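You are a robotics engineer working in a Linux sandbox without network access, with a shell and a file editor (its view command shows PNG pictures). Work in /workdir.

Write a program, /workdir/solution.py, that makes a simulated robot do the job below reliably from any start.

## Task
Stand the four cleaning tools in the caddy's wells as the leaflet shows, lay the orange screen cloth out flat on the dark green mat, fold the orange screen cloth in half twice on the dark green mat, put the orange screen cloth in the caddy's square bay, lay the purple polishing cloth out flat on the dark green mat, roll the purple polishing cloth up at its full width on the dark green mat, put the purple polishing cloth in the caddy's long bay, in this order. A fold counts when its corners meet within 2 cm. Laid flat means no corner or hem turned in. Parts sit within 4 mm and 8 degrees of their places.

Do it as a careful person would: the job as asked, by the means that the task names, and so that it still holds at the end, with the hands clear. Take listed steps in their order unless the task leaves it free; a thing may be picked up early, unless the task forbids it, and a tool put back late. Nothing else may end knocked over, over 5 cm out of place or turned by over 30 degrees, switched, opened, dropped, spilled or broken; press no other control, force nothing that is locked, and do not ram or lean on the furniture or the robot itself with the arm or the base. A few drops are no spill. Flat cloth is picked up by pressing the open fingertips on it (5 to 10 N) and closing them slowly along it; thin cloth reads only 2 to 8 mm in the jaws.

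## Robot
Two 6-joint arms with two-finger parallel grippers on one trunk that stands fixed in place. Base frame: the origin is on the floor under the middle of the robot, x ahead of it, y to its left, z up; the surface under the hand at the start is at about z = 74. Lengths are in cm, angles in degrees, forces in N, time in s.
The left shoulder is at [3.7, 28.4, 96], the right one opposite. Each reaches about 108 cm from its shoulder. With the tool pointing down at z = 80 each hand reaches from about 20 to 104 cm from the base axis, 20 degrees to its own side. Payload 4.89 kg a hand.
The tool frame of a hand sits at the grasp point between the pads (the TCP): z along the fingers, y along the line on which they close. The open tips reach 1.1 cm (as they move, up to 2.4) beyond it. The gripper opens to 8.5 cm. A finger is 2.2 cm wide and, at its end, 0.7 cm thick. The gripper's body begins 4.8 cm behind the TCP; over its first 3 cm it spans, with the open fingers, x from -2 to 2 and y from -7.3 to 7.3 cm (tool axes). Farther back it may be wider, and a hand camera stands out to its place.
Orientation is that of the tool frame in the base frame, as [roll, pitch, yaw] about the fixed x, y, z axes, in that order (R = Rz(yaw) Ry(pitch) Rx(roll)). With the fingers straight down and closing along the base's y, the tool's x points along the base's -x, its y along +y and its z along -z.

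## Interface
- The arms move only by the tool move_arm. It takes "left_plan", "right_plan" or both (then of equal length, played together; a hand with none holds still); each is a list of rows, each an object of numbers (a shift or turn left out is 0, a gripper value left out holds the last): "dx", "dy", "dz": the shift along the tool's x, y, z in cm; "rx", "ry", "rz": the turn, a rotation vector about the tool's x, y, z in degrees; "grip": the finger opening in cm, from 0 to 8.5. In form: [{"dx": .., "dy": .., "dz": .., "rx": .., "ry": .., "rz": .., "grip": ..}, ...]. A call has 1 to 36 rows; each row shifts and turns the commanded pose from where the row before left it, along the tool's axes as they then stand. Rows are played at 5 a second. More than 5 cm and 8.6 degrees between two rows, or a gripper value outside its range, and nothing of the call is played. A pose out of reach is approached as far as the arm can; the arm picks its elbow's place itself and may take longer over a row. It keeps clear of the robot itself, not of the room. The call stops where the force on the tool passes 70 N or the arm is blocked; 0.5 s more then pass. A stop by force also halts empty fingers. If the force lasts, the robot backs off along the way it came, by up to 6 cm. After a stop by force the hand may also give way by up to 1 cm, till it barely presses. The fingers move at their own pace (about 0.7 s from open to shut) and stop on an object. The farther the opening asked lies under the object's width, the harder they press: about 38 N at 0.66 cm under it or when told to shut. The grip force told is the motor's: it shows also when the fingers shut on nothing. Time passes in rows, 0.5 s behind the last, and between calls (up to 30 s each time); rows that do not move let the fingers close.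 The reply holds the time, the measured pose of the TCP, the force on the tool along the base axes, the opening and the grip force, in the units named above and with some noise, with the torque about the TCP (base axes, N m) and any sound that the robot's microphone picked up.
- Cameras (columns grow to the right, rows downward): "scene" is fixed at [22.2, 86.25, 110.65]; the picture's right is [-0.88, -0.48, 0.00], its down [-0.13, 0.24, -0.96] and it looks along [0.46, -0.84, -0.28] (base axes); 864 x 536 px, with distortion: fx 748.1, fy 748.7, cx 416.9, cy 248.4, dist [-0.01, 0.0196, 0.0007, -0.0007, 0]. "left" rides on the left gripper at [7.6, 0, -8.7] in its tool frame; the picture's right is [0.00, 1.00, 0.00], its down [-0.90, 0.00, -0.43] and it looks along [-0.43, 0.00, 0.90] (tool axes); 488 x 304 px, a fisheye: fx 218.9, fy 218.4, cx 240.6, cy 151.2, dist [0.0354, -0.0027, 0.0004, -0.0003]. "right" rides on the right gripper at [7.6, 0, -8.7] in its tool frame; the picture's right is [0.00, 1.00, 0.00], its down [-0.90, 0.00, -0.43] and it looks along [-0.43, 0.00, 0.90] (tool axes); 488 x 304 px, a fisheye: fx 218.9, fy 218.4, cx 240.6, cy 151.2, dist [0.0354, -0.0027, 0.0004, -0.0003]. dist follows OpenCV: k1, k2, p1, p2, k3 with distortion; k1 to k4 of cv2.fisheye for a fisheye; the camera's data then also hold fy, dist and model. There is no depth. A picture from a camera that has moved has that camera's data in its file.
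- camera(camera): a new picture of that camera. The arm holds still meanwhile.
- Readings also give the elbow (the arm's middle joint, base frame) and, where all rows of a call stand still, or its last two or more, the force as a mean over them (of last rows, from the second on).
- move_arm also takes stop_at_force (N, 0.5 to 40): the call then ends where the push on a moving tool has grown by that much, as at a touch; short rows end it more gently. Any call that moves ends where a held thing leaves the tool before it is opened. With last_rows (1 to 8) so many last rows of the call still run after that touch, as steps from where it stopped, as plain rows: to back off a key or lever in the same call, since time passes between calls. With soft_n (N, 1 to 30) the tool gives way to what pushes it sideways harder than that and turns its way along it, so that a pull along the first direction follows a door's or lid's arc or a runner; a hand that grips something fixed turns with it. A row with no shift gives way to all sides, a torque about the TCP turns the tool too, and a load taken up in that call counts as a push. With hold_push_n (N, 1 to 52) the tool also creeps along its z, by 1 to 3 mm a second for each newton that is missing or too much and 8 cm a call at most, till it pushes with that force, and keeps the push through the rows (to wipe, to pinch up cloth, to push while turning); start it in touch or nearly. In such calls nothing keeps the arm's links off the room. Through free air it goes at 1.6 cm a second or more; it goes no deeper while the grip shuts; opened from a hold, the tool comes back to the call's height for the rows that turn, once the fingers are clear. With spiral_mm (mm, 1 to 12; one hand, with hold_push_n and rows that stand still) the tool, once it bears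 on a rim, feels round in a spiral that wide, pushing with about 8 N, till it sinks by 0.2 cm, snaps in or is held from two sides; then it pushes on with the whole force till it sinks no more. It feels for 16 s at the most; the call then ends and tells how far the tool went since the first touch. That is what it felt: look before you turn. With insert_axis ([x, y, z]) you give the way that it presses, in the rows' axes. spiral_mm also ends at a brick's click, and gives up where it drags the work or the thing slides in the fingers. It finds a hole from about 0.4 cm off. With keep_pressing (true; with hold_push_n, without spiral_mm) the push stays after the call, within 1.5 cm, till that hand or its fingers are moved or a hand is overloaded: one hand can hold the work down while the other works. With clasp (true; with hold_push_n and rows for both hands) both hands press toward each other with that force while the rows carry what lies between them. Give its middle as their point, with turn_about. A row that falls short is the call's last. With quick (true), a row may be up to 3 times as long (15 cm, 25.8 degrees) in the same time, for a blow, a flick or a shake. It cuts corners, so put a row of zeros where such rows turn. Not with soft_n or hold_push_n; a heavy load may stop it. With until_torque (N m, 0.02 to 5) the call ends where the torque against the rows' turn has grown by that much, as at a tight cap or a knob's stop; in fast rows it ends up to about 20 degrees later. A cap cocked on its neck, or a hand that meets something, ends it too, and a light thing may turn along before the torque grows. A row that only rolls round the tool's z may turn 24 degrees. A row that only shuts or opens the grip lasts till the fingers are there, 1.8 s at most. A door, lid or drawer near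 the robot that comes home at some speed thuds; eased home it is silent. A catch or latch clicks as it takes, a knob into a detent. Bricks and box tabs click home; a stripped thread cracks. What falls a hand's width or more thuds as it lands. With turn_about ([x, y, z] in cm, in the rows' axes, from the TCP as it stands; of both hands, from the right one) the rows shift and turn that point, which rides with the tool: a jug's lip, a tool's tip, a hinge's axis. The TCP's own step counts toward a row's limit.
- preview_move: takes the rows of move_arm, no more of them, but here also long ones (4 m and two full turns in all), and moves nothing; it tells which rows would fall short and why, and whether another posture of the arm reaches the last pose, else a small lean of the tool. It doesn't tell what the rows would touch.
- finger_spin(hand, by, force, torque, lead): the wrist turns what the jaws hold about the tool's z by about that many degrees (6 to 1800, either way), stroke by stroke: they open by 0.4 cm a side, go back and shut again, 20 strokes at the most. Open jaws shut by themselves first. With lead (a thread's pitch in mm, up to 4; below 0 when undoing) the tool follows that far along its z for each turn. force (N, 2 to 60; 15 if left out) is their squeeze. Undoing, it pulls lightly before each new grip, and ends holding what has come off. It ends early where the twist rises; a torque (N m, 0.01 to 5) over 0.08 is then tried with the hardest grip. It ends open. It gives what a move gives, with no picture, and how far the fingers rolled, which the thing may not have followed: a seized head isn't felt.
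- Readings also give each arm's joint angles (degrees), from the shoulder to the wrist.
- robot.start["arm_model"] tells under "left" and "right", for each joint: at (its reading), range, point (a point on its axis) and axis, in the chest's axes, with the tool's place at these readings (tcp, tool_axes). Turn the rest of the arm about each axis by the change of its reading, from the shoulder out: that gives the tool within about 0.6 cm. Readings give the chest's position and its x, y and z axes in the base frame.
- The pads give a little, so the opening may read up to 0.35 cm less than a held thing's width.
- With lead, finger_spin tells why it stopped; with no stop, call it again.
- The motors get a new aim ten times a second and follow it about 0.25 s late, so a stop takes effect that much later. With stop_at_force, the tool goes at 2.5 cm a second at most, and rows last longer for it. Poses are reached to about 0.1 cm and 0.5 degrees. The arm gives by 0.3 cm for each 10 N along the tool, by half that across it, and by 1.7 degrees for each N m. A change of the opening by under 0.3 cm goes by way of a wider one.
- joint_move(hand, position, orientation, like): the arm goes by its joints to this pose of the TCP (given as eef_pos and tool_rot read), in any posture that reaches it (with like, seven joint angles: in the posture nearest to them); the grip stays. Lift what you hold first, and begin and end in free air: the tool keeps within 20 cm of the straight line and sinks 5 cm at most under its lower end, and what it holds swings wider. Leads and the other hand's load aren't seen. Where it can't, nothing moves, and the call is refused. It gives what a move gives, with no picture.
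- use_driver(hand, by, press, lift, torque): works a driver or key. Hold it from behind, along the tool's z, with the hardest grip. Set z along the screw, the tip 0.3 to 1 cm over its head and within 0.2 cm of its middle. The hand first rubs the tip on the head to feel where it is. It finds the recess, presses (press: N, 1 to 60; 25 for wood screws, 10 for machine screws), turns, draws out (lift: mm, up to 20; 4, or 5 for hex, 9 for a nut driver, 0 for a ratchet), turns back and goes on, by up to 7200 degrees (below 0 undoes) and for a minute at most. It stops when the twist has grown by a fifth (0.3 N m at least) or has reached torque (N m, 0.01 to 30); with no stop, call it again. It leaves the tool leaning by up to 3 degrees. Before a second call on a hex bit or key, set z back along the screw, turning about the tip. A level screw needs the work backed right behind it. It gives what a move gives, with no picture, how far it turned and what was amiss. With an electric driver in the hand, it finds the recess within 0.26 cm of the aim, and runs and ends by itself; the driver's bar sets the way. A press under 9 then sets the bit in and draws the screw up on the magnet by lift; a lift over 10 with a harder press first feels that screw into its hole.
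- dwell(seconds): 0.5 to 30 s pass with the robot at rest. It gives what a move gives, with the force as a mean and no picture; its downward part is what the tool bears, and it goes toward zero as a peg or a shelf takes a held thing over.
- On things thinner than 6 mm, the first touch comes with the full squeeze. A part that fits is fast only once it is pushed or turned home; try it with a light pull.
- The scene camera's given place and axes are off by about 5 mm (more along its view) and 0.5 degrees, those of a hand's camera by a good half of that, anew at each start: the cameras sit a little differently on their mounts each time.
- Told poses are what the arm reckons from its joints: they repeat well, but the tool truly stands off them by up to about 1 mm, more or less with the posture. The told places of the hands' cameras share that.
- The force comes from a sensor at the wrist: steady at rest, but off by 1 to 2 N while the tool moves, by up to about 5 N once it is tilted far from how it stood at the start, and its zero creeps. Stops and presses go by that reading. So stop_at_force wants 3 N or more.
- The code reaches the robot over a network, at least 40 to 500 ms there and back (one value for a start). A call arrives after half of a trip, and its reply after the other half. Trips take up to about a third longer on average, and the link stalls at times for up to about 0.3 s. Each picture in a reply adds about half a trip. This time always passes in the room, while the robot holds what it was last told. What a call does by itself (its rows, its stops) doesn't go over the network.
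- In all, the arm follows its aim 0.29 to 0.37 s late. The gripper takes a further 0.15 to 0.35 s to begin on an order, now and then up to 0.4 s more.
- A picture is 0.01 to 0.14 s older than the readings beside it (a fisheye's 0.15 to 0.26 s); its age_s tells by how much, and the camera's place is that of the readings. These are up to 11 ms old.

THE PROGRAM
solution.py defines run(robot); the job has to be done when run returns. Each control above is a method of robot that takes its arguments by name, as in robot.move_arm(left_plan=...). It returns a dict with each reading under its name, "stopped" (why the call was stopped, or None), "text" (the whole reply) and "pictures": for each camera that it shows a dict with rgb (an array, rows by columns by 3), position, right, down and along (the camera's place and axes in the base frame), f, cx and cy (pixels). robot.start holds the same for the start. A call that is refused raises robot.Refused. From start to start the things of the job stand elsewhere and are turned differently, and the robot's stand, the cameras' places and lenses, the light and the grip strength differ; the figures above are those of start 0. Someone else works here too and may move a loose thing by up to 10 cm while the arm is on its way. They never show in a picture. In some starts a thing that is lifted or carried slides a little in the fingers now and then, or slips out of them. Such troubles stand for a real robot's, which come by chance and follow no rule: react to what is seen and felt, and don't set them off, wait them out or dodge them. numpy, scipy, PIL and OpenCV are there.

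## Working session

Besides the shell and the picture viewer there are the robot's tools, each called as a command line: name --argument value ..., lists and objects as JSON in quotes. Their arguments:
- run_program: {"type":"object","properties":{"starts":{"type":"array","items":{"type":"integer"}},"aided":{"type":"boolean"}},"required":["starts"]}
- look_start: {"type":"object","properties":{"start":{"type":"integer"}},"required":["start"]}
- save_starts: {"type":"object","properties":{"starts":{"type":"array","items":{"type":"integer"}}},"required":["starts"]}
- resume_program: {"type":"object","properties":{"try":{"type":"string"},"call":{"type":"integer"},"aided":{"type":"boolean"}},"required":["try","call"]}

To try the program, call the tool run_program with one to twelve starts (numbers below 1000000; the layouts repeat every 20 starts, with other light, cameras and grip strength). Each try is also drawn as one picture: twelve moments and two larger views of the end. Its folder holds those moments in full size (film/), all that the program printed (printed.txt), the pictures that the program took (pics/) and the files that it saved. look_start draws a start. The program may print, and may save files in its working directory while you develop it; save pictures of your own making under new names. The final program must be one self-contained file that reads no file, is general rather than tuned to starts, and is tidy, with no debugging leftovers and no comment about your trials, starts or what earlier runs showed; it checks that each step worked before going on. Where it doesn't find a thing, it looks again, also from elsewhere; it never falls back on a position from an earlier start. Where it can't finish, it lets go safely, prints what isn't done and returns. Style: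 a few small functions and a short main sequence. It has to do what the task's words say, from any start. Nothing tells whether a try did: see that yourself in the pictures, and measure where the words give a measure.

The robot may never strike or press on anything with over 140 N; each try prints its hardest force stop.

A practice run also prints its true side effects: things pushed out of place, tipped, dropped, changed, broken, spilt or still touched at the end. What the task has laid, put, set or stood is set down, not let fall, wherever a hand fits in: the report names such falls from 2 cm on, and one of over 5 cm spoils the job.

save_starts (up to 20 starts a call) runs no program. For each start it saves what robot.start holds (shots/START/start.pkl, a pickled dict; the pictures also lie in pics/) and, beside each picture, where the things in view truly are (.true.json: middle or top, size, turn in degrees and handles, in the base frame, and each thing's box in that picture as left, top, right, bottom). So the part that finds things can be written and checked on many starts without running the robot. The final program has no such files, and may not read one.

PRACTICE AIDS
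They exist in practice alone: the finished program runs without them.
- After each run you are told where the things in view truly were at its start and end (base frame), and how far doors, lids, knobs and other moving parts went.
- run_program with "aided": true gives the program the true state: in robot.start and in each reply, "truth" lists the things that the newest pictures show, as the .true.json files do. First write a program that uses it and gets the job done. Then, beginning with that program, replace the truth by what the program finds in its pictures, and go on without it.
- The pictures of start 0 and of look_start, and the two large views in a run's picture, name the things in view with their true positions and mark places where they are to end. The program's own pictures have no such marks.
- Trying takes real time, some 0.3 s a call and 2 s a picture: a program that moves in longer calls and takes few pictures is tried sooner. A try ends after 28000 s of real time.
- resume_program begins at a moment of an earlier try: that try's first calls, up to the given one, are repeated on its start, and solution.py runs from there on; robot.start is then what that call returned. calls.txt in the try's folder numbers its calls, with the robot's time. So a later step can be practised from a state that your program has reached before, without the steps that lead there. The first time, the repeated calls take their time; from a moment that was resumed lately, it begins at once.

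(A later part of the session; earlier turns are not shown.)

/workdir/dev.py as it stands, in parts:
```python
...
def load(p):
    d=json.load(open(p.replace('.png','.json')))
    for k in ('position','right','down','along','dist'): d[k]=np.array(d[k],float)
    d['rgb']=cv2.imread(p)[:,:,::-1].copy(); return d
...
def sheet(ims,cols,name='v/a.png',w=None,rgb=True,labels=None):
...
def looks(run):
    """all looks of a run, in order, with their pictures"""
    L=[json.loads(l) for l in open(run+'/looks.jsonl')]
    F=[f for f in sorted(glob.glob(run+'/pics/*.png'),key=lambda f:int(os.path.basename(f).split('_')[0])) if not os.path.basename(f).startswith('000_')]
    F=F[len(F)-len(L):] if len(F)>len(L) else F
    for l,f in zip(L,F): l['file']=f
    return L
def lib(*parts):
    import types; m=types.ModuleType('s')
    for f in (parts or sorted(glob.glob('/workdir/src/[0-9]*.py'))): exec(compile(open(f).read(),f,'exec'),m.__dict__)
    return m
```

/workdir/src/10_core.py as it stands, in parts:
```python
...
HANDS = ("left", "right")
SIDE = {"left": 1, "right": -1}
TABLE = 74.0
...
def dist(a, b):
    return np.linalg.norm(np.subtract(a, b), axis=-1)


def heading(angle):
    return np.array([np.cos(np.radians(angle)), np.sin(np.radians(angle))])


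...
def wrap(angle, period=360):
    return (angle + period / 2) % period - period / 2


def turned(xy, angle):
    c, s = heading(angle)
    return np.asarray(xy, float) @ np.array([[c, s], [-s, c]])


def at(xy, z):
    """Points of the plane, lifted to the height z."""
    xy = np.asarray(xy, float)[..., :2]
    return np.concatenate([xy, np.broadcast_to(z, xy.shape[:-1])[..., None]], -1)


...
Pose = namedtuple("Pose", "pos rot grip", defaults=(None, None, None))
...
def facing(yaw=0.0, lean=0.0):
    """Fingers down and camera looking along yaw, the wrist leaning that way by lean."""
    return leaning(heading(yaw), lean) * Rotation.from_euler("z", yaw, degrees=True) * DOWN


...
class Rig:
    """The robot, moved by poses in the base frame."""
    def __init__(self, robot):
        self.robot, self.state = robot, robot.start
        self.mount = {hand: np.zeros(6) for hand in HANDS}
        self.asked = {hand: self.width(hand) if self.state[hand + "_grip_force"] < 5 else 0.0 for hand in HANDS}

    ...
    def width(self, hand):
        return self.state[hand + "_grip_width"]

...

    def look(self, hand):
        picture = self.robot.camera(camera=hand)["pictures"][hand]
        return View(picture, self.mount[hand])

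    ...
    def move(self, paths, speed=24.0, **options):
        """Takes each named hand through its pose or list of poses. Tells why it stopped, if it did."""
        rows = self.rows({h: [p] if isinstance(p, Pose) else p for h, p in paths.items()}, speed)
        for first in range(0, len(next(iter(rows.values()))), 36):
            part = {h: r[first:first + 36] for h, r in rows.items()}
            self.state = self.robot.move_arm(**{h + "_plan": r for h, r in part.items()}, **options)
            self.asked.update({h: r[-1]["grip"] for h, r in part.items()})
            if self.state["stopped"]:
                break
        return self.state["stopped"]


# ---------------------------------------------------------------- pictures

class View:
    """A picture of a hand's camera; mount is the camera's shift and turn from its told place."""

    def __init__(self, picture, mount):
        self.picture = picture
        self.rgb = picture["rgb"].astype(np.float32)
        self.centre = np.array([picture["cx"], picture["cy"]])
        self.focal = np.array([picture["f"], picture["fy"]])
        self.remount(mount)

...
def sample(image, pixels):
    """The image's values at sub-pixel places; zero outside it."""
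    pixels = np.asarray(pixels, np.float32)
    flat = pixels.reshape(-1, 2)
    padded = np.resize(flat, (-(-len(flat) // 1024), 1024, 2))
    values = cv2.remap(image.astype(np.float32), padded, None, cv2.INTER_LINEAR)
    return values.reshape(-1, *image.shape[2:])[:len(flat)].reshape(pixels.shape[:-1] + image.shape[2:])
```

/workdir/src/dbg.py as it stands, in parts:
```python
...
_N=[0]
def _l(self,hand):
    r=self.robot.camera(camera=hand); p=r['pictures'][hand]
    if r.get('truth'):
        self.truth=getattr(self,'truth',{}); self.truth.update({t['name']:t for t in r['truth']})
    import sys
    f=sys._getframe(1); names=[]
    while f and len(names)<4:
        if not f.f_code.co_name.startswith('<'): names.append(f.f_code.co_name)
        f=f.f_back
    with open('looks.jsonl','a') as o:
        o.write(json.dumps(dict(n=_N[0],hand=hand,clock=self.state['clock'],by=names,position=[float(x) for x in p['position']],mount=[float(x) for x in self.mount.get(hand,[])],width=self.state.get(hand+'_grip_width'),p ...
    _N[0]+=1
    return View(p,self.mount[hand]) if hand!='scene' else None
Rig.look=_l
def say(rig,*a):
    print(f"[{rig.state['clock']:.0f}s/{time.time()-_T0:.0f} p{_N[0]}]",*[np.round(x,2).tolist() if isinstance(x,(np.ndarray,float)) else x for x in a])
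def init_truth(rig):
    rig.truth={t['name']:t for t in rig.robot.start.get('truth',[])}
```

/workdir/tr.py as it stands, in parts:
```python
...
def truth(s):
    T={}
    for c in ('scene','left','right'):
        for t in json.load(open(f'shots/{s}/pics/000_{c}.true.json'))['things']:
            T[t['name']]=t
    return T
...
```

View /workdir/v/a.png

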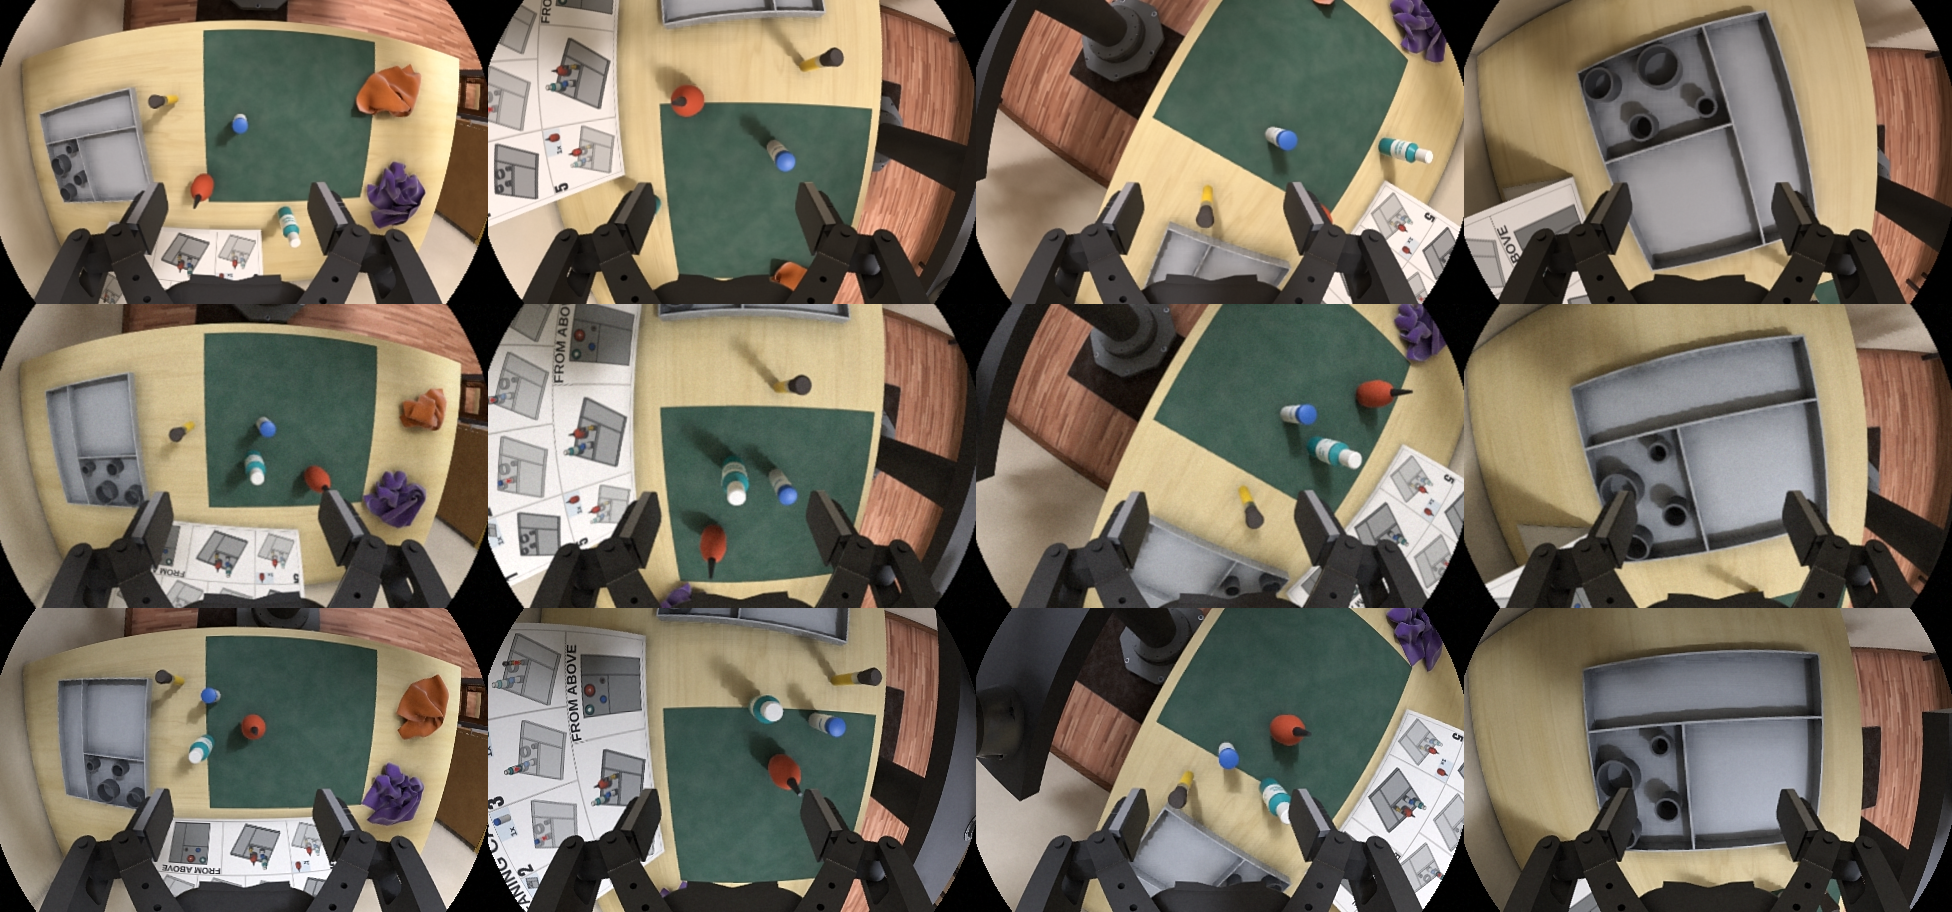

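```bash
cd /workdir; python3 - <<'E'
s=open('src/10_core.py').read()
a=s.index('# ---------------------------------------------------------------- pictures')
s=s[:a].replace('return View(picture, self.mount[hand])','return View(picture, self.mount[hand], Pose(self.pos(hand), self.rot(hand), self.width(hand)))')
open('src/10_core.py','w').write(s)
d=open('src/dbg.py').read().replace('View(p,self.mount[hand])','View(p,self.mount[hand],Pose(self.pos(hand),self.rot(hand),self.width(hand)))')
open('src/dbg.py','w').write(d)
E
cat > src/20_view.py <<'E'
# ---------------------------------------------------------------- pictures

WOOD = np.array([200.0, 178.0, 122.0])      # pictures are balanced so that the table has this colour


def tip_reach(opening):
    """How far the fingertips reach beyond the TCP."""
    return np.interp(opening, [0, 2, 4, 6, 8.5], [2.4, 2.35, 2.15, 1.8, 1.1])


def sample(image, pixels):
    """The image's values at sub-pixel places; zero outside it."""
    pixels = np.asarray(pixels, np.float32)
    flat = pixels.reshape(-1, 2)
    padded = np.resize(flat, (len(flat) // 1024 + 1, 1024, 2))
    values = cv2.remap(image.astype(np.float32), padded, None, cv2.INTER_LINEAR)
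    return values.reshape(-1, *image.shape[2:])[:len(flat)].reshape(pixels.shape[:-1] + image.shape[2:])


def grown(mask, radius):
    """The mask widened by so many pixels, or narrowed if that is negative."""
    disc = cv2.getStructuringElement(cv2.MORPH_ELLIPSE, (2 * int(abs(radius)) + 1,) * 2)
    return (cv2.dilate if radius > 0 else cv2.erode)(mask.astype(np.uint8), disc) > 0


def largest(mask):
    labels, count = ndimage.label(mask)
    return labels == 1 + np.argmax(np.bincount(labels.ravel())[1:]) if count else mask


class View:
    """A picture of a hand's camera; mount is the camera's shift and turn from its told place."""

    def __init__(self, picture, mount, hand_pose):
        self.picture, self.hand_pose = picture, hand_pose
        self.centre = np.array([picture["cx"], picture["cy"]])
        self.focal = np.array([picture["f"], picture["fy"]])
        self.remount(mount)
        self.free = self.unhidden()
        self.balance(np.ones(3))
        wood = self.colour(45, 13, 0.2, 0.6, 0.3)
        if wood.sum() > 1500:
            self.balance(WOOD / np.median(self.rgb[wood], 0))

    def remount(self, mount):
        axes = np.array([self.picture[k] for k in ("right", "down", "along")], float)
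        self.eye = np.array(self.picture["position"], float) + mount[:3] @ axes
        self.axes = Rotation.from_rotvec(mount[3:], degrees=True).as_matrix() @ axes

    def balance(self, gains):
        self.rgb = (self.picture["rgb"] * gains).astype(np.float32)
        hsv = cv2.cvtColor(cv2.GaussianBlur(self.rgb, (0, 0), 0.6) / 255, cv2.COLOR_RGB2HSV)
        self.hue, self.sat, self.val = cv2.split(hsv)

    def colour(self, hue, spread, min_sat, max_sat=1.0, min_val=0.06, max_val=9.0):
        return (self.free & (abs(wrap(self.hue - hue)) <= spread) & (self.sat >= min_sat) & (self.sat <= max_sat)
                & (self.val >= min_val) & (self.val <= max_val))

    def unhidden(self):
        """Where the picture shows the room, not the gripper or the lens's rim."""
        pos, rot, opening = self.hand_pose
        gap, tip = opening / 2 - 0.1, tip_reach(opening) + 0.1
        hidden = np.zeros(self.picture["rgb"].shape[:2], np.uint8)
        finger = [(1.25, gap, tip), (1.25, gap + 1.5, tip), (1.25, gap, tip - 4), (1.25, gap + 1.9, tip - 4)]
        links = [(1.7, gap, tip - 3.8), (1.7, gap + 3.3, tip - 4.2), (2.1, 0.6, -7), (2.1, gap + 3.6, -8)]
        body = [(3.2, 0, -6.8), (3.2, 4, -6.8), (1, 0, -6.8), (1, 4, -6.8), (4, 0, -9), (4, 4, -9)]
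        for part in (finger, links, body):
            for side in (1, -1):
                corners = np.vstack([np.multiply(part, (1, side, 1)), np.multiply(part, (-1, side, 1))])
                outline = cv2.convexHull(self.pixels(pos + rot.apply(corners)).astype(np.int32))
                cv2.fillConvexPoly(hidden, outline, 1)
        rows, columns = np.indices(hidden.shape)
        return (hidden == 0) & (np.hypot(columns - self.centre[0], rows - self.centre[1]) < 1.12 * self.focal[0])

    def bent(self, angle):
        return angle * np.polyval([*self.picture["dist"][3::-1], 1.0], angle * angle)

    def pixels(self, points):
        q = (np.asarray(points, float) - self.eye) @ self.axes.T
        off = np.hypot(q[..., 0], q[..., 1]) + 1e-9
        return self.centre + self.focal * q[..., :2] * (self.bent(np.arctan2(off, q[..., 2])) / off)[..., None]

    def rays(self, pixels):
        q = (np.asarray(pixels, float) - self.centre) / self.focal
        off = np.linalg.norm(q, axis=-1) + 1e-9
        angles = np.linspace(0, 1.6, 400)
        angle = np.interp(off, self.bent(angles), angles)
        return at(q * (np.sin(angle) / off)[..., None], np.cos(angle)) @ self.axes

    def on_plane(self, pixels, z=TABLE):
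        rays = self.rays(pixels)
        return self.eye[:2] + rays[..., :2] * ((z - self.eye[2]) / np.minimum(rays[..., 2], -0.05))[..., None]

    def patch(self, mask, z=TABLE):
        """The places, at the height z, of a mask's pixels."""
        return self.on_plane(np.argwhere(mask)[:, ::-1], z)

    def across(self, points, normals, reach):
        """Lines of pixels, four to a pixel, through level edges and along their normals."""
        middle = self.pixels(points)
        along = self.pixels(points + at(turned(normals, 90), 0) * 0.1) - middle
        out = turned(along, 90) / np.linalg.norm(along, axis=-1, keepdims=True)
        out *= np.sign(np.sum(out * (self.pixels(points + at(normals, 0) * 0.1) - middle), -1, keepdims=True))
        return middle[:, None] + out[:, None] * np.linspace(-reach, reach, 8 * reach + 1)[:, None]


# ---------------------------------------------------------------- the mat and the cameras' mounts

Frame = namedtuple("Frame", "centre yaw")


def placed(frame, xy):
    return frame.centre + turned(xy, frame.yaw)


def within(frame, xy):
    return turned(np.asarray(xy)[..., :2] - frame.centre, -frame.yaw)


def green(view):
    return view.colour(145, 40, 0.17, 0.7, 0.08, 0.6)


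def wooden(view):
    return view.colour(43, 10, 0.25, 0.6, 0.3)


def outline(size, step):
    """Points round a rectangle, with their outward normals."""
    points, normals = [], []
    for normal in np.array([(1, 0), (0, 1), (-1, 0), (0, -1)]):
        half = abs(normal[::-1] @ size) / 2 - 0.6
        for s in np.arange(-half, half, step):
            points.append(normal * size / 2 + normal[::-1] * s)
            normals.append(normal)
    return np.array(points), np.array(normals, float)


def spot_mat(view):
    """The mat's rough frame and size, or None if this view doesn't show all of it."""
    points = view.patch(largest(grown(grown(green(view), -2), 2)))
    if len(points) < 3000:
        return None
    centre, size, yaw = cv2.minAreaRect(points.astype(np.float32))
    size = np.array(size if abs(wrap(yaw, 180)) < 45 else size[::-1])
    return (Frame(np.array(centre), wrap(yaw, 90)), size) if 35 < size.min() and size.max() < 42 else None


def mat_edge(view, mat, size):
    """Pixels on the border between mat and table."""
    points, normals = outline(size, 0.5)
    lines = view.across(at(placed(mat, points), TABLE), turned(normals, mat.yaw), 12)
    red = sample(view.rgb[..., 0], lines)
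    dark, light = red[:, :12].mean(1, keepdims=True), red[:, -12:].mean(1, keepdims=True)
    share = np.clip(((light - red) / (light - dark + 1e-3) - 0.3) / 0.4, 0, 1).mean(1, keepdims=True)
    is_mat, is_wood = sample(green(view), lines), sample(wooden(view), lines)
    clean = (is_mat[:, :12].mean(1) > 0.8) & (is_wood[:, -12:].mean(1) > 0.8) & ((is_mat + is_wood).mean(1) > 0.8)
    return (lines[:, 0] + share * (lines[:, -1] - lines[:, 0]))[clean]


def calibrate(views, mat, size):
    """The camera mount with which the mat's edges agree in all its views, and the mat's frame."""
    edges = [mat_edge(view, mat, size) for view in views]

    def misses(p):
        result = [p[:3] / 0.3 * 0.06, p[3:6] / 0.3 * 0.06]
        for view, edge in zip(views, edges):
            view.remount(p[:6])
            result.append((abs(within(Frame(p[6:8], p[8]), view.on_plane(edge))) - p[9:] / 2).max(1))
        return np.concatenate(result)

    fit = least_squares(misses, [0, 0, 0, 0, 0, 0, *mat.centre, mat.yaw, *size], loss="soft_l1", f_scale=0.05).x
    misses(fit)
    return fit[:6], Frame(fit[6:8], fit[8]), fit[9:]


E
cat >> dev.py <<'E'
def view(S,l,mount=None):
    return S.View(load(l['file']),np.array(l['mount']) if mount is None else mount,S.Pose(np.array(l['pos']),S.Rotation.from_euler('xyz',l['rot'],degrees=True),l['width']))
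def u8(v): return np.clip(v.rgb,0,255).astype(np.uint8)
def tru(l): return {t['name']:t for t in l['truth'] or []}
np.set_printoptions(precision=2,suppress=True,linewidth=200)
E
python3 -c "
from dev import *
S=lib(); ims=[]; M={}
for s in (0,5,12,19):
    L=looks(f'runs/003_start{s}')
    V=[view(S,L[i]) for i in (0,2,3,4)]
    mat,size=S.spot_mat(V[0]); print(mat,size,tru(L[0])['dark green mat']['top'])
    for sub in (V[:3],V):
        r=S.calibrate(sub,mat,size); print('  ',r)
    M[s]=r[0]
    for v in V:
        e=S.mat_edge(v,r[1],r[2]); d=(abs(S.within(r[1],v.on_plane(e)))-r[2]/2).max(1); print('     ',len(e),np.median(abs(d)).round(3),end='')
    print()
    v=V[1]; im=np.clip(v.rgb*1.5,0,255).astype(np.uint8); im[~v.free,0]+=60; ims.append(im)
pickle.dump(M,open('v/M.pkl','wb'))
sheet(ims[:2],2)
"
```

```text
Frame(centre=array([64.42,  1.47]), yaw=-0.305419921875) [37.97 37.99] [64.8, 2.0, 74.0]
   (array([ 0.01,  0.45,  0.33,  0.06, -0.42,  0.76]), Frame(centre=array([64.8,  1.8]), yaw=np.float64(0.44161170313185444)), array([38.7 , 38.69]))
   (array([ 0.16,  0.38,  0.06,  0.14, -0.17,  0.4 ]), Frame(centre=array([64.84,  1.83]), yaw=np.float64(0.03646126061041639)), array([38.97, 38.85]))
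      182 0.022      119 0.017      123 0.029      178 0.034
Frame(centre=array([74.7 ,  1.32]), yaw=-0.017425537109375) [37.65 37.68] [74.8, 2.0, 74.0]
   (array([-0.12,  0.16, -0.27, -0.18, -0.51, -0.1 ]), Frame(centre=array([74.61,  1.9 ]), yaw=np.float64(0.16466082957715303)), array([38.89, 38.89]))
   (array([ 0.13,  0.02, -0.42, -0.06, -0.15, -0.66]), Frame(centre=array([74.76,  1.9 ]), yaw=np.float64(-0.4787621057067157)), array([38.91, 38.91]))
      144 0.024      124 0.008      165 0.035      139 0.028
Frame(centre=array([69.61, -3.02]), yaw=0.20498667657375336) [38.14 38.16] [69.8, -3.0, 74.0]
   (array([-0.47, -0.03,  0.17,  0.18, -0.57,  0.18]), Frame(centre=array([69.8, -2.9]), yaw=np.float64(0.2588551158178764)), array([38.95, 38.96]))
   (array([-0.43, -0.09,  0.14,  0.2 , -0.48, -0.24]), Frame(centre=array([69.89, -2.89]), yaw=np.float64(-0.16424050726477707)), array([38.93, 38.98]))
      185 0.023      168 0.024      151 0.024      184 0.019
Frame(centre=array([54.35, -8.37]), yaw=-0.5933609008789062) [37.75 38.32] [54.8, -8.0, 74.0]
   (array([-0.  ,  0.21, -0.26,  0.51,  0.02,  0.67]), Frame(centre=array([54.78, -8.14]), yaw=np.float64(0.2701217506464318)), array([38.85, 38.75]))
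   (array([-0.14,  0.08, -0.45,  0.66, -0.06,  0.32]), Frame(centre=array([54.86, -8.1 ]), yaw=np.float64(-0.051280896130794534)), array([39.07, 38.92]))
      117 0.023      111 0.028      69 0.016      123 0.039
```

View /workdir/v/a.png

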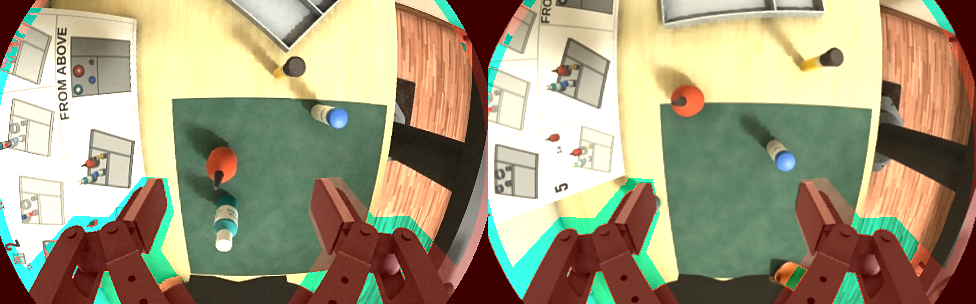

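```bash
cd /workdir; python3 - <<'E'
s=open('src/10_core.py').read()
s=s.replace('''    def look(self, hand):
''','''    def settle(self):
        if not self.settled:
            self.state, self.settled = self.robot.dwell(seconds=0.5), True

    def look(self, hand):
        self.settle()
''').replace("self.robot, self.state = robot, robot.start","self.robot, self.state, self.settled = robot, robot.start, False").replace('''            self.asked.update(''','''            self.settled = False
            self.asked.update(''')
open('src/10_core.py','w').write(s)
d=open('src/dbg.py').read().replace('def _l(self,hand):\n','def _l(self,hand):\n    if hand!="scene": self.settle()\n')
open('src/dbg.py','w').write(d)
s=open('src/20_view.py').read()
s=s.replace("body = [(3.2, 0, -6.8), (3.2, 4, -6.8), (1, 0, -6.8), (1, 4, -6.8), (4, 0, -9), (4, 4, -9)]","body = [(3.2, 0, -5.7), (3.2, 4, -5.7), (1, 0, -5.7), (1, 4, -5.7), (4, 0, -9), (4, 4, -9)]")
open('src/20_view.py','w').write(s)
E
cat src/10_core.py src/20_view.py src/dbg.py > solution.py; cat >> solution.py <<'E'
def run(robot):
    rig=Rig(robot); init_truth(rig)
    m=np.array(rig.truth['dark green mat']['top'][:2]); c=rig.truth['cleaning caddy']; cc=np.array(c['centre'][:2])
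    for k,(off,z,yaw,lean) in enumerate((([0,18],110,0,10),([0,17],100,90,15),([-4,26],96,-75,25))):
        rig.move({h:Pose(at(m+np.multiply(off,(1,SIDE[h])),z),facing(-yaw*SIDE[h],lean)) for h in HANDS}); rig.look('right'); rig.look('left')
    for n in ('swab tube','screen cleaner bottle','keyboard brush','air blower'):
        p=rig.truth[n]['centre'][:2]
        rig.move({'right':Pose(at(p,91),facing(30,0))}); rig.look('right')
    w=cc+turned([-4,8],c['yaw'])
    for p,z,yaw,lean in ((cc,95,0,15),(w,84,0,10),(w+heading(80)*4,86,80,35),(cc,92,80,15),(w,83,-80,0),(w-heading(-80)*5,88,-80,-15)):
        rig.move({'right':[Pose(at(rig.pos('right'),92)),Pose(at(p,92),facing(yaw,lean)),Pose(at(p,z))]}); rig.look('right'); 
    say(rig,'done')
E
```

```text
(no output)
```

run_program --starts '[1,6,9,14,16,17]' --aided true

```text
start 1: the program ran to its end; ended at 55 s after 42 calls; force stops 0; side effects: none; picture: runs/004_start1/film.png
truly, at the start (base frame, cm): cleaning caddy middle [79.8, -43.9, 75.7], turned 26.0 degrees; swab tube middle [76.2, -18.6, 78.2], turned 27.0 degrees; screen cleaner bottle middle [69.8, -4.2, 80.2], turned -138.0 degrees; keyboard brush middle [65.6, -19.6, 80.0], turned -68.0 degrees; air blower middle [81.3, -11.4, 80.3], turned 174.0 degrees; orange screen cloth middle [68.9, 36.1, 76.7], its own corners [[69.9, 37.5, 74.1], [72.6, 29.4, 74.1], [74.0, 28.1, 74.1], [63.6, 41.3, 76.3]], 15% lying open; dark green mat top [74.8, 2.0, 74.0], turned -90.0 degrees; caddy's square bay top [78.9, -51.5, 74.4], turned 26.0 degrees; purple polishing cloth middle [89.1, 42.1, 75.8], its own corners [[83.8, 39.5, 74.1], [88.1, 31.8, 76.5], [95.6, 36.1, 74.2], [89.2, 51.7, 74.1]], 31% lying open; caddy's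 long bay top [87.7, -40.1, 74.4], turned 26.0 degrees
truly, at the end (base frame, cm): cleaning caddy middle [79.8, -43.9, 75.7], turned 26.0 degrees; swab tube middle [76.2, -18.6, 78.2], turned 27.0 degrees; screen cleaner bottle middle [69.8, -4.2, 80.2], turned -138.0 degrees; keyboard brush middle [65.6, -19.6, 80.0], turned -68.0 degrees; air blower middle [81.3, -11.4, 80.3], turned 174.0 degrees; orange screen cloth middle [68.9, 36.1, 76.7], its own corners [[69.9, 37.5, 74.1], [72.6, 29.4, 74.1], [74.0, 28.1, 74.1], [63.6, 41.3, 76.3]], 15% lying open; dark green mat top [74.8, 2.0, 74.0], turned -90.0 degrees; caddy's square bay top [78.9, -51.5, 74.4], turned 26.0 degrees; purple polishing cloth middle [89.1, 42.1, 75.8], its own corners [[83.8, 39.5, 74.1], [88.1, 31.8, 76.5], [95.6, 36.1, 74.2], [89.2, 51.7, 74.1]], 31% lying open; caddy's long bay top [87.7, -40.1, 74.4], turned 26.0 degrees; leaflet middle [110.9, -22.3, 87.3], turned -91.0 degrees
[55s/48 p16] done

start 6: the program ran to its end; ended at 59 s after 42 calls; force stops 0; side effects: none; picture: runs/004_start6/film.png
truly, at the start (base frame, cm): cleaning caddy middle [56.6, -46.6, 75.7], turned -126.0 degrees; swab tube middle [46.9, -5.4, 78.2], turned 106.0 degrees; screen cleaner bottle middle [63.6, -13.6, 80.2], turned 27.0 degrees; keyboard brush middle [43.9, -21.9, 80.0], turned -63.0 degrees; air blower middle [64.3, 8.2, 80.3], turned -87.0 degrees; orange screen cloth middle [45.6, 26.4, 76.1], its own corners [[48.2, 26.7, 74.1], [45.8, 18.7, 74.1], [48.2, 16.8, 74.1], [39.9, 35.7, 74.1]], 23% lying open; dark green mat top [54.8, 2.0, 74.0], turned -90.0 degrees; caddy's square bay top [53.9, -39.5, 74.4], turned -126.0 degrees; purple polishing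 cloth middle [68.0, 31.7, 75.9], its own corners [[63.9, 30.1, 74.1], [67.4, 20.6, 74.3], [73.2, 26.0, 76.0], [68.1, 41.2, 76.5]], 28% lying open; caddy's long bay top [51.5, -53.7, 74.4], turned -126.0 degrees; leaflet middle [90.3, -26.1, 87.3], turned -87.0 degrees
truly, at the end (base frame, cm): cleaning caddy middle [56.6, -46.6, 75.7], turned -126.0 degrees; swab tube middle [46.9, -5.4, 78.2], turned 106.0 degrees; screen cleaner bottle middle [63.6, -13.6, 80.2], turned 27.0 degrees; keyboard brush middle [43.9, -21.9, 80.0], turned -63.0 degrees; air blower middle [64.3, 8.2, 80.3], turned -87.0 degrees; orange screen cloth middle [45.6, 26.4, 76.1], its own corners [[48.2, 26.7, 74.1], [45.8, 18.7, 74.1], [48.2, 16.8, 74.1], [39.9, 35.7, 74.1]], 23% lying open; dark green mat top [54.8, 2.0, 74.0], turned -90.0 degrees; caddy's square bay top [53.9, -39.5, 74.4], turned -126.0 degrees; purple polishing cloth middle [68.0, 31.7, 75.9], its own corners [[63.9, 30.1, 74.1], [67.4, 20.6, 74.3], [73.2, 26.0, 76.0], [68.1, 41.2, 76.5]], 28% lying open; caddy's long bay top [51.5, -53.7, 74.4], turned -126.0 degrees; leaflet middle [90.3, -26.1, 87.3], turned -87.0 degrees
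[59s/49 p16] done

start 9: the program ran to its end; ended at 63 s after 42 calls; force stops 0; side effects: none; picture: runs/004_start9/film.png
truly, at the start (base frame, cm): cleaning caddy middle [72.6, -38.5, 75.7], turned 42.0 degrees; swab tube middle [73.7, 8.4, 78.2], turned -65.0 degrees; screen cleaner bottle middle [87.1, -6.2, 80.2], turned -12.0 degrees; keyboard brush middle [66.5, -14.4, 80.0], turned -122.0 degrees; air blower middle [92.3, -12.8, 80.3], turned -95.0 degrees; orange screen cloth middle [62.6, 47.3, 76.0], its own corners [[64.3, 49.6, 74.1], [68.8, 41.8, 74.1], [69.0, 38.3, 76.2], [52.9, 51.4, 74.1]], 27% lying open; dark green mat top [69.8, 12.0, 74.0], turned -90.0 degrees; caddy's square bay top [73.7, -46.1, 74.4], turned 42.0 degrees; purple polishing cloth middle [86.8, 42.4, 75.7], its own corners [[81.3, 42.2, 74.1], [84.4, 32.5, 74.1], [90.2, 34.7, 75.4], [93.2, 49.5, 74.1]], 29% lying open; caddy's long bay top [79.1, -32.6, 74.4], turned 42.0 degrees
truly, at the end (base frame, cm): cleaning caddy middle [72.6, -38.5, 75.7], turned 42.0 degrees; swab tube middle [73.7, 8.4, 78.2], turned -65.0 degrees; screen cleaner bottle middle [87.1, -6.2, 80.2], turned -12.0 degrees; keyboard brush middle [66.5, -14.4, 80.0], turned -122.0 degrees; air blower middle [92.3, -12.8, 80.3], turned -95.0 degrees; orange screen cloth middle [62.6, 47.3, 76.0], its own corners [[64.3, 49.6, 74.1], [68.8, 41.8, 74.1], [69.0, 38.3, 76.2], [52.9, 51.4, 74.1]], 27% lying open; dark green mat top [69.8, 12.0, 74.0], turned -90.0 degrees; caddy's square bay top [73.7, -46.1, 74.4], turned 42.0 degrees; purple polishing cloth middle [86.8, 42.4, 75.7], its own corners [[81.3, 42.2, 74.1], [84.4, 32.5, 74.1], [90.2, 34.7, 75.4], [93.2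, 49.5, 74.1]], 29% lying open; caddy's long bay top [79.1, -32.6, 74.4], turned 42.0 degrees
   TXT 31.5 right hand out of reach, approached as far as the arm can: row 6 (row 6: joint 3 at its end (1 is at the shoulder); short by 0.6 cm and 0.0 degrees)
[62s/49 p16] done

start 14: the program ran to its end; ended at 61 s after 42 calls; force stops 0; side effects: none; picture: runs/004_start14/film.png
truly, at the start (base frame, cm): cleaning caddy middle [67.0, -48.9, 75.7], turned -104.0 degrees; swab tube middle [68.1, -14.6, 78.2], turned 92.0 degrees; screen cleaner bottle middle [67.0, -21.9, 80.2], turned -141.0 degrees; keyboard brush middle [62.9, -28.6, 80.0], turned -86.0 degrees; air blower middle [76.1, -8.4, 80.3], turned 62.0 degrees; orange screen cloth middle [55.5, 25.9, 76.1], its own corners [[57.5, 25.9, 74.1], [54.5, 17.5, 74.1], [55.7, 18.1, 74.3], [48.9, 35.0, 74.1]], 19% lying open; dark green mat top [64.8, -3.0, 74.0], turned -90.0 degrees; caddy's square bay top [61.8, -43.3, 74.4], turned -104.0 degrees; purple polishing cloth middle [83.0, 26.4, 75.9], its own corners [[76.5, 25.1, 74.1], [76.6, 17.5, 76.4], [88.2, 18.6, 74.3], [93.1, 37.1, 74.1]], 32% lying open; caddy's long bay top [64.9, -57.4, 74.4], turned -104.0 degrees; leaflet middle [98.4, -33.0, 87.3], turned -94.0 degrees
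truly, at the end (base frame, cm): cleaning caddy middle [67.0, -48.9, 75.7], turned -104.0 degrees; swab tube middle [68.1, -14.6, 78.2], turned 92.0 degrees; screen cleaner bottle middle [67.0, -21.9, 80.2], turned -141.0 degrees; keyboard brush middle [62.9, -28.6, 80.0], turned -86.0 degrees; air blower middle [76.1, -8.4, 80.3], turned 62.0 degrees; orange screen cloth middle [55.5, 25.9, 76.1], its own corners [[57.5, 25.9, 74.1], [54.5, 17.5, 74.1], [55.7, 18.1, 74.3], [48.9, 35.0, 74.1]], 19% lying open; dark green mat top [64.8, -3.0, 74.0], turned -90.0 degrees; caddy's square bay top [61.8, -43.3, 74.4], turned -104.0 degrees; purple polishing cloth middle [83.0, 26.4, 75.9], its own corners [[76.5, 25.1, 74.1], [76.6, 17.5, 76.4], [88.2, 18.6, 74.3], [93.1, 37.1, 74.1]], 32% lying open; caddy's long bay top [64.9, -57.4, 74.4], turned -104.0 degrees; leaflet middle [98.4, -33.0, 87.3], turned -94.0 degrees
[60s/47 p16] done

start 16: the program ran to its end; ended at 76 s after 42 calls; force stops 0; side effects: none; picture: runs/004_start16/film.png
truly, at the start (base frame, cm): cleaning caddy middle [59.9, -47.3, 75.7], turned 106.0 degrees; swab tube middle [42.9, -24.0, 78.2], turned -36.0 degrees; screen cleaner bottle middle [64.7, -21.9, 80.2], turned -175.0 degrees; keyboard brush middle [49.5, -24.3, 80.0], turned -102.0 degrees; air blower middle [72.2, -22.7, 80.3], turned 90.0 degrees; orange screen cloth middle [49.4, 30.2, 76.3], its own corners [[51.5, 30.8, 74.1], [50.7, 21.9, 74.1], [47.9, 22.5, 75.2], [41.5, 37.9, 74.1]], 17% lying open; dark green mat top [54.8, -3.0, 74.0], turned -90.0 degrees; caddy's square bay top [67.2, -49.6, 74.4], turned 106.0 degrees; purple polishing cloth middle [71.6, 26.2, 75.6], its own corners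 [[66.6, 24.6, 74.1], [70.5, 14.9, 74.1], [77.2, 20.0, 74.9], [73.9, 38.7, 74.1]], 33% lying open; caddy's long bay top [57.4, -39.0, 74.4], turned 106.0 degrees; leaflet middle [90.3, -23.9, 87.3], turned -90.0 degrees
truly, at the end (base frame, cm): cleaning caddy middle [59.9, -47.3, 75.7], turned 106.0 degrees; swab tube middle [42.9, -24.0, 78.2], turned -36.0 degrees; screen cleaner bottle middle [64.7, -21.9, 80.2], turned -175.0 degrees; keyboard brush middle [49.5, -24.3, 80.0], turned -102.0 degrees; air blower middle [72.2, -22.7, 80.3], turned 90.0 degrees; orange screen cloth middle [49.4, 30.2, 76.3], its own corners [[51.5, 30.8, 74.1], [50.7, 21.9, 74.1], [47.9, 22.5, 75.2], [41.5, 37.9, 74.1]], 17% lying open; dark green mat top [54.8, -3.0, 74.0], turned -90.0 degrees; caddy's square bay top [67.2, -49.6, 74.4], turned 106.0 degrees; purple polishing cloth middle [71.6, 26.2, 75.6], its own corners [[66.6, 24.6, 74.1], [70.5, 14.9, 74.1], [77.2, 20.0, 74.9], [73.9, 38.7, 74.1]], 33% lying open; caddy's long bay top [57.4, -39.0, 74.4], turned 106.0 degrees; leaflet middle [90.3, -23.9, 87.3], turned -90.0 degrees
[75s/55 p16] done

start 17: the program ran to its end; ended at 67 s after 42 calls; force stops 0; side effects: none; picture: runs/004_start17/film.png
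truly, at the start (base frame, cm): cleaning caddy middle [67.1, -54.0, 75.7], turned 70.0 degrees; swab tube middle [58.7, -22.0, 78.2], turned 135.0 degrees; screen cleaner bottle middle [68.3, -31.5, 80.2], turned 11.0 degrees; keyboard brush middle [54.5, -30.5, 80.0], turned -77.0 degrees; air blower middle [66.3, -9.0, 80.3], turned 154.0 degrees; orange screen cloth middle [58.8, 24.4, 76.2], its own corners [[59.9, 26.0, 74.1], [63.0, 18.4, 74.1], [65.7, 15.9, 75.1], [47.6, 30.0, 74.2]], 27% lying open; dark green mat top [64.8, -8.0, 74.0], turned -90.0 degrees; caddy's square bay top [71.7, -60.1, 74.4], turned 70.0 degrees; purple polishing cloth middle [84.6, 20.8, 75.5], its own corners [[78.4, 17.8, 74.1], [82.8, 8.8, 74.1], [90.9, 12.2, 74.1], [93.3, 28.5, 74.1]], 39% lying open; caddy's long bay top [70.2, -45.8, 74.4], turned 70.0 degrees; leaflet middle [98.3, -35.9, 87.3], turned -91.0 degrees
truly, at the end (base frame, cm): cleaning caddy middle [67.1, -54.0, 75.7], turned 70.0 degrees; swab tube middle [58.7, -22.0, 78.2], turned 135.0 degrees; screen cleaner bottle middle [68.3, -31.5, 80.2], turned 11.0 degrees; keyboard brush middle [54.5, -30.5, 80.0], turned -77.0 degrees; air blower middle [66.3, -9.0, 80.3], turned 154.0 degrees; orange screen cloth middle [58.8, 24.4, 76.2], its own corners [[59.9, 26.0, 74.1], [63.0, 18.4, 74.1], [65.7, 15.9, 75.1], [47.6, 30.0, 74.2]], 27% lying open; dark green mat top [64.8, -8.0, 74.0], turned -90.0 degrees; caddy's square bay top [71.7, -60.1, 74.4], turned 70.0 degrees; purple polishing cloth middle [84.6, 20.8, 75.5], its own corners [[78.4, 17.8, 74.1], [82.8, 8.8, 74.1], [90.9, 12.2, 74.1], [93.3, 28.5, 74.1]], 39% lying open; caddy's long bay top [70.2, -45.8, 74.4], turned 70.0 degrees; leaflet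 middle [98.3, -35.9, 87.3], turned -91.0 degrees
[66s/53 p16] done
```

```bash
cd /workdir; python3 -c "
from dev import *
S=lib(); ims=[]; M={}
for s in (1,6,9,14,16,17):
  L=looks(f'runs/004_start{s}')
  for h in (0,1):
    V=[view(S,L[i+h]) for i in (0,2,4)]
    mat,size=S.spot_mat(V[0])
    r=S.calibrate(V,mat,size); print(s,r[0],r[1].centre-tru(L[0])['dark green mat']['top'][:2],r[1].yaw.round(2),r[2],end='')
    M[s,h]=r[0]
    for v in V:
        e=S.mat_edge(v,r[1],r[2]); d=(abs(S.within(r[1],v.on_plane(e)))-r[2]/2).max(1); print('  ',len(e),np.median(abs(d)).round(3),end='')
    print()
pickle.dump(M,open('v/M.pkl','wb'))
"
```

```text
1 [ 0.01 -0.08 -0.03  0.12  0.15  0.22] [ 0.11 -0.13] 0.0 [38.75 38.76]   175 0.02   73 0.022   142 0.015
1 [ 0.11  0.29  0.46  0.13 -0.07 -0.56] [-0.19  0.14] -0.52 [38.67 38.66]   160 0.018   93 0.032   170 0.016
6 [-0.41  0.2  -0.18 -0.07 -0.08 -0.04] [-0.06 -0.22] 0.11 [38.67 38.65]   149 0.027   93 0.016   138 0.017
6 [-0.14  0.   -0.03 -0.07 -0.34 -0.18] [-0.28  0.02] -0.61 [38.85 38.72]   144 0.018   56 0.018   110 0.014
9 [ 0.14 -0.03  0.48 -0.05 -0.31  0.07] [-0.15 -0.07] 0.13 [38.76 38.81]   169 0.022   80 0.014   141 0.013
9 [ 0.32  0.08 -0.44 -0.21  0.41 -0.5 ] [-0.28  0.18] -0.52 [38.64 38.69]   173 0.016   84 0.01   146 0.016
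14 [-0.21  0.12 -0.26  0.29  0.21  0.37] [-0.12 -0.05] 0.34 [38.72 38.72]   146 0.027   86 0.014   144 0.015
14 [ 0.07  0.    0.28 -0.08 -0.08 -0.53] [-0.08 -0.01] -0.74 [38.85 38.74]   154 0.018   70 0.018   122 0.013
16 [-0.3  -0.15  0.64  0.03 -0.69  0.21] [-0.01 -0.14] 0.15 [38.7  38.85]   140 0.02   50 0.015   131 0.017
16 [ 0.19  0.11  0.42 -0.27 -0.19 -0.25] [-0.21  0.04] -0.57 [38.71 38.62]   152 0.027   75 0.021   140 0.01
17 [-0.13  0.17  0.03  0.34 -0.65  0.14] [-0.17  0.01] 0.35 [38.88 38.92]   165 0.025   90 0.016   157 0.016
17 [ 0.14 -0.14 -0.19  0.24  0.04 -0.83] [-0.28  0.23] -0.69 [38.66 38.6 ]   156 0.02   78 0.025   142 0.013
```

```bash
cd /workdir; cat > t1.py <<'E'
from dev import *
from scipy.optimize import least_squares
S=lib()
for s in (1,6,9,14,16,17):
    L=looks(f'runs/004_start{s}')
    idx=[0,1,2,3,4,5]
    for extra,freez in (([],0),([6,7,8,9],0),([6,7,8,9],1)):
        V=[view(S,L[i]) for i in idx+extra]; H=[int(L[i]['hand']=='left') for i in idx+extra]
        mat,size=S.spot_mat(V[0])
        E=[S.mat_edge(v,mat,size+.8) for v in V]
        def f(p):
            r=[p[:12]*0.2,[p[19]*(0.01 if freez else 100)]]
            for v,e,h in zip(V,E,H):
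                v.remount(p[6*h:6*h+6]); q=v.on_plane(e,74+p[19])
                r.append((abs(S.within(S.Frame(p[12:14],p[14]),q))-p[15:17]/2).max(1)+p[17+h]*S.dist(S.at(q,74),v.eye)/219)
            return np.concatenate(r)
        R=least_squares(f,[0]*12+[*mat.centre,mat.yaw,*size,0,0,0],loss='soft_l1',f_scale=.05); p=R.x
        print(s,p[:6],p[6:12],p[12:14]-tru(L[0])['dark green mat']['top'][:2],p[14:],np.median(abs(R.fun)).round(3))
E
python3 t1.py
```

```text
1 [-0.27 -0.14 -0.17  0.23 -0.19  0.32] [ 0.12  0.25  0.22  0.22 -0.16  0.09] [0.05 0.01] [ 0.14 39.14 39.17  0.26  0.53 -0.  ] 0.019
1 [-0.01 -0.07 -0.25  0.15  0.11  0.34] [ 0.11  0.2   0.07  0.31 -0.17  0.12] [ 0.09 -0.02] [ 0.13 39.12 39.1   0.3   0.16 -0.  ] 0.023
1 [-0.01 -0.08 -0.19  0.15  0.1   0.35] [ 0.1   0.21  0.14  0.29 -0.18  0.13] [ 0.09 -0.02] [ 0.14 39.1  39.09  0.28  0.19 -0.05] 0.023
6 [-0.62  0.15 -0.34  0.02 -0.29 -0.27] [-0.2  -0.04 -0.3   0.02 -0.49  0.33] [-0.12 -0.09] [-0.11 39.28 39.08  0.3   0.29 -0.  ] 0.02
6 [-0.47  0.14 -0.53  0.08 -0.1  -0.17] [-0.2  -0.07 -0.3   0.06 -0.5   0.48] [ 0.   -0.08] [ 0.01 38.97 38.94 -0.07 -0.05 -0.  ] 0.019
6 [-0.47  0.14 -0.52  0.08 -0.1  -0.17] [-0.21 -0.06 -0.3   0.05 -0.51  0.48] [ 0.   -0.08] [ 0.01 38.97 38.94 -0.08 -0.04 -0.01] 0.018
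9 [ 0.14 -0.08  0.27  0.06 -0.3  -0.07] [ 0.21  0.01 -0.73 -0.09  0.22  0.02] [-0.06  0.05] [-0.   39.1  39.17  0.33  0.54 -0.  ] 0.016
9 [ 0.22 -0.    0.35 -0.1  -0.19  0.02] [ 0.42 -0.04 -0.77 -0.01  0.45  0.07] [-0.1  0. ] [-0.   39.09 39.12  0.51  0.11  0.  ] 0.019
9 [ 0.22  0.01  0.29 -0.09 -0.18  0.01] [ 0.46 -0.06 -0.86  0.03  0.48  0.07] [-0.11 -0.01] [-0.01 39.09 39.13  0.52  0.04  0.06] 0.019
14 [ 0.04  0.12 -0.33  0.27  0.58 -0.19] [-0.    0.04  0.3  -0.16 -0.21 -0.11] [ 0.   -0.03] [-0.27 39.18 39.04  0.71  0.64 -0.  ] 0.016
14 [-0.2   0.06 -0.43  0.39  0.3   0.03] [ 0.26  0.06  0.59 -0.29  0.08  0.11] [-0.03  0.02] [-0.01 38.96 38.91  0.08  0.44 -0.  ] 0.019
14 [-0.2   0.05 -0.39  0.39  0.29  0.03] [ 0.23  0.06  0.64 -0.31  0.06  0.1 ] [-0.03  0.02] [-0.01 38.96 38.91  0.08  0.49 -0.04] 0.019
16 [ 0.02 -0.14  0.37  0.1  -0.32  0.25] [ 0.28  0.04  0.28 -0.2  -0.18  0.52] [ 0.05 -0.08] [ 0.2  39.05 39.09  0.43  0.48 -0.  ] 0.018
16 [ 0.03 -0.13  0.32  0.08 -0.26  0.1 ] [ 0.29  0.01  0.14 -0.12 -0.19  0.48] [ 0.06 -0.1 ] [ 0.09 39.   38.99  0.14  0.1  -0.  ] 0.022
16 [ 0.04 -0.14  0.36  0.08 -0.26  0.11] [ 0.28  0.02  0.19 -0.14 -0.2   0.48] [ 0.06 -0.1 ] [ 0.09 38.99 38.98  0.13  0.11 -0.04] 0.022
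17 [-0.05  0.13 -0.16  0.42 -0.52 -0.22] [ 0.02 -0.16 -0.39  0.27 -0.17 -0.22] [-0.05  0.1 ] [-0.03 39.28 39.28  0.45  1.09 -0.  ] 0.018
17 [ 0.1   0.18 -0.08  0.32 -0.37 -0.1 ] [ 0.25 -0.22 -0.47  0.36  0.06 -0.12] [-0.05  0.06] [ 0.01 39.12 39.14  0.46  0.39  0.  ] 0.02
17 [ 0.11  0.19 -0.2   0.33 -0.35 -0.1 ] [ 0.3  -0.24 -0.61  0.41  0.11 -0.09] [-0.06  0.05] [ 0.02 39.15 39.15  0.5   0.32  0.11] 0.019
```

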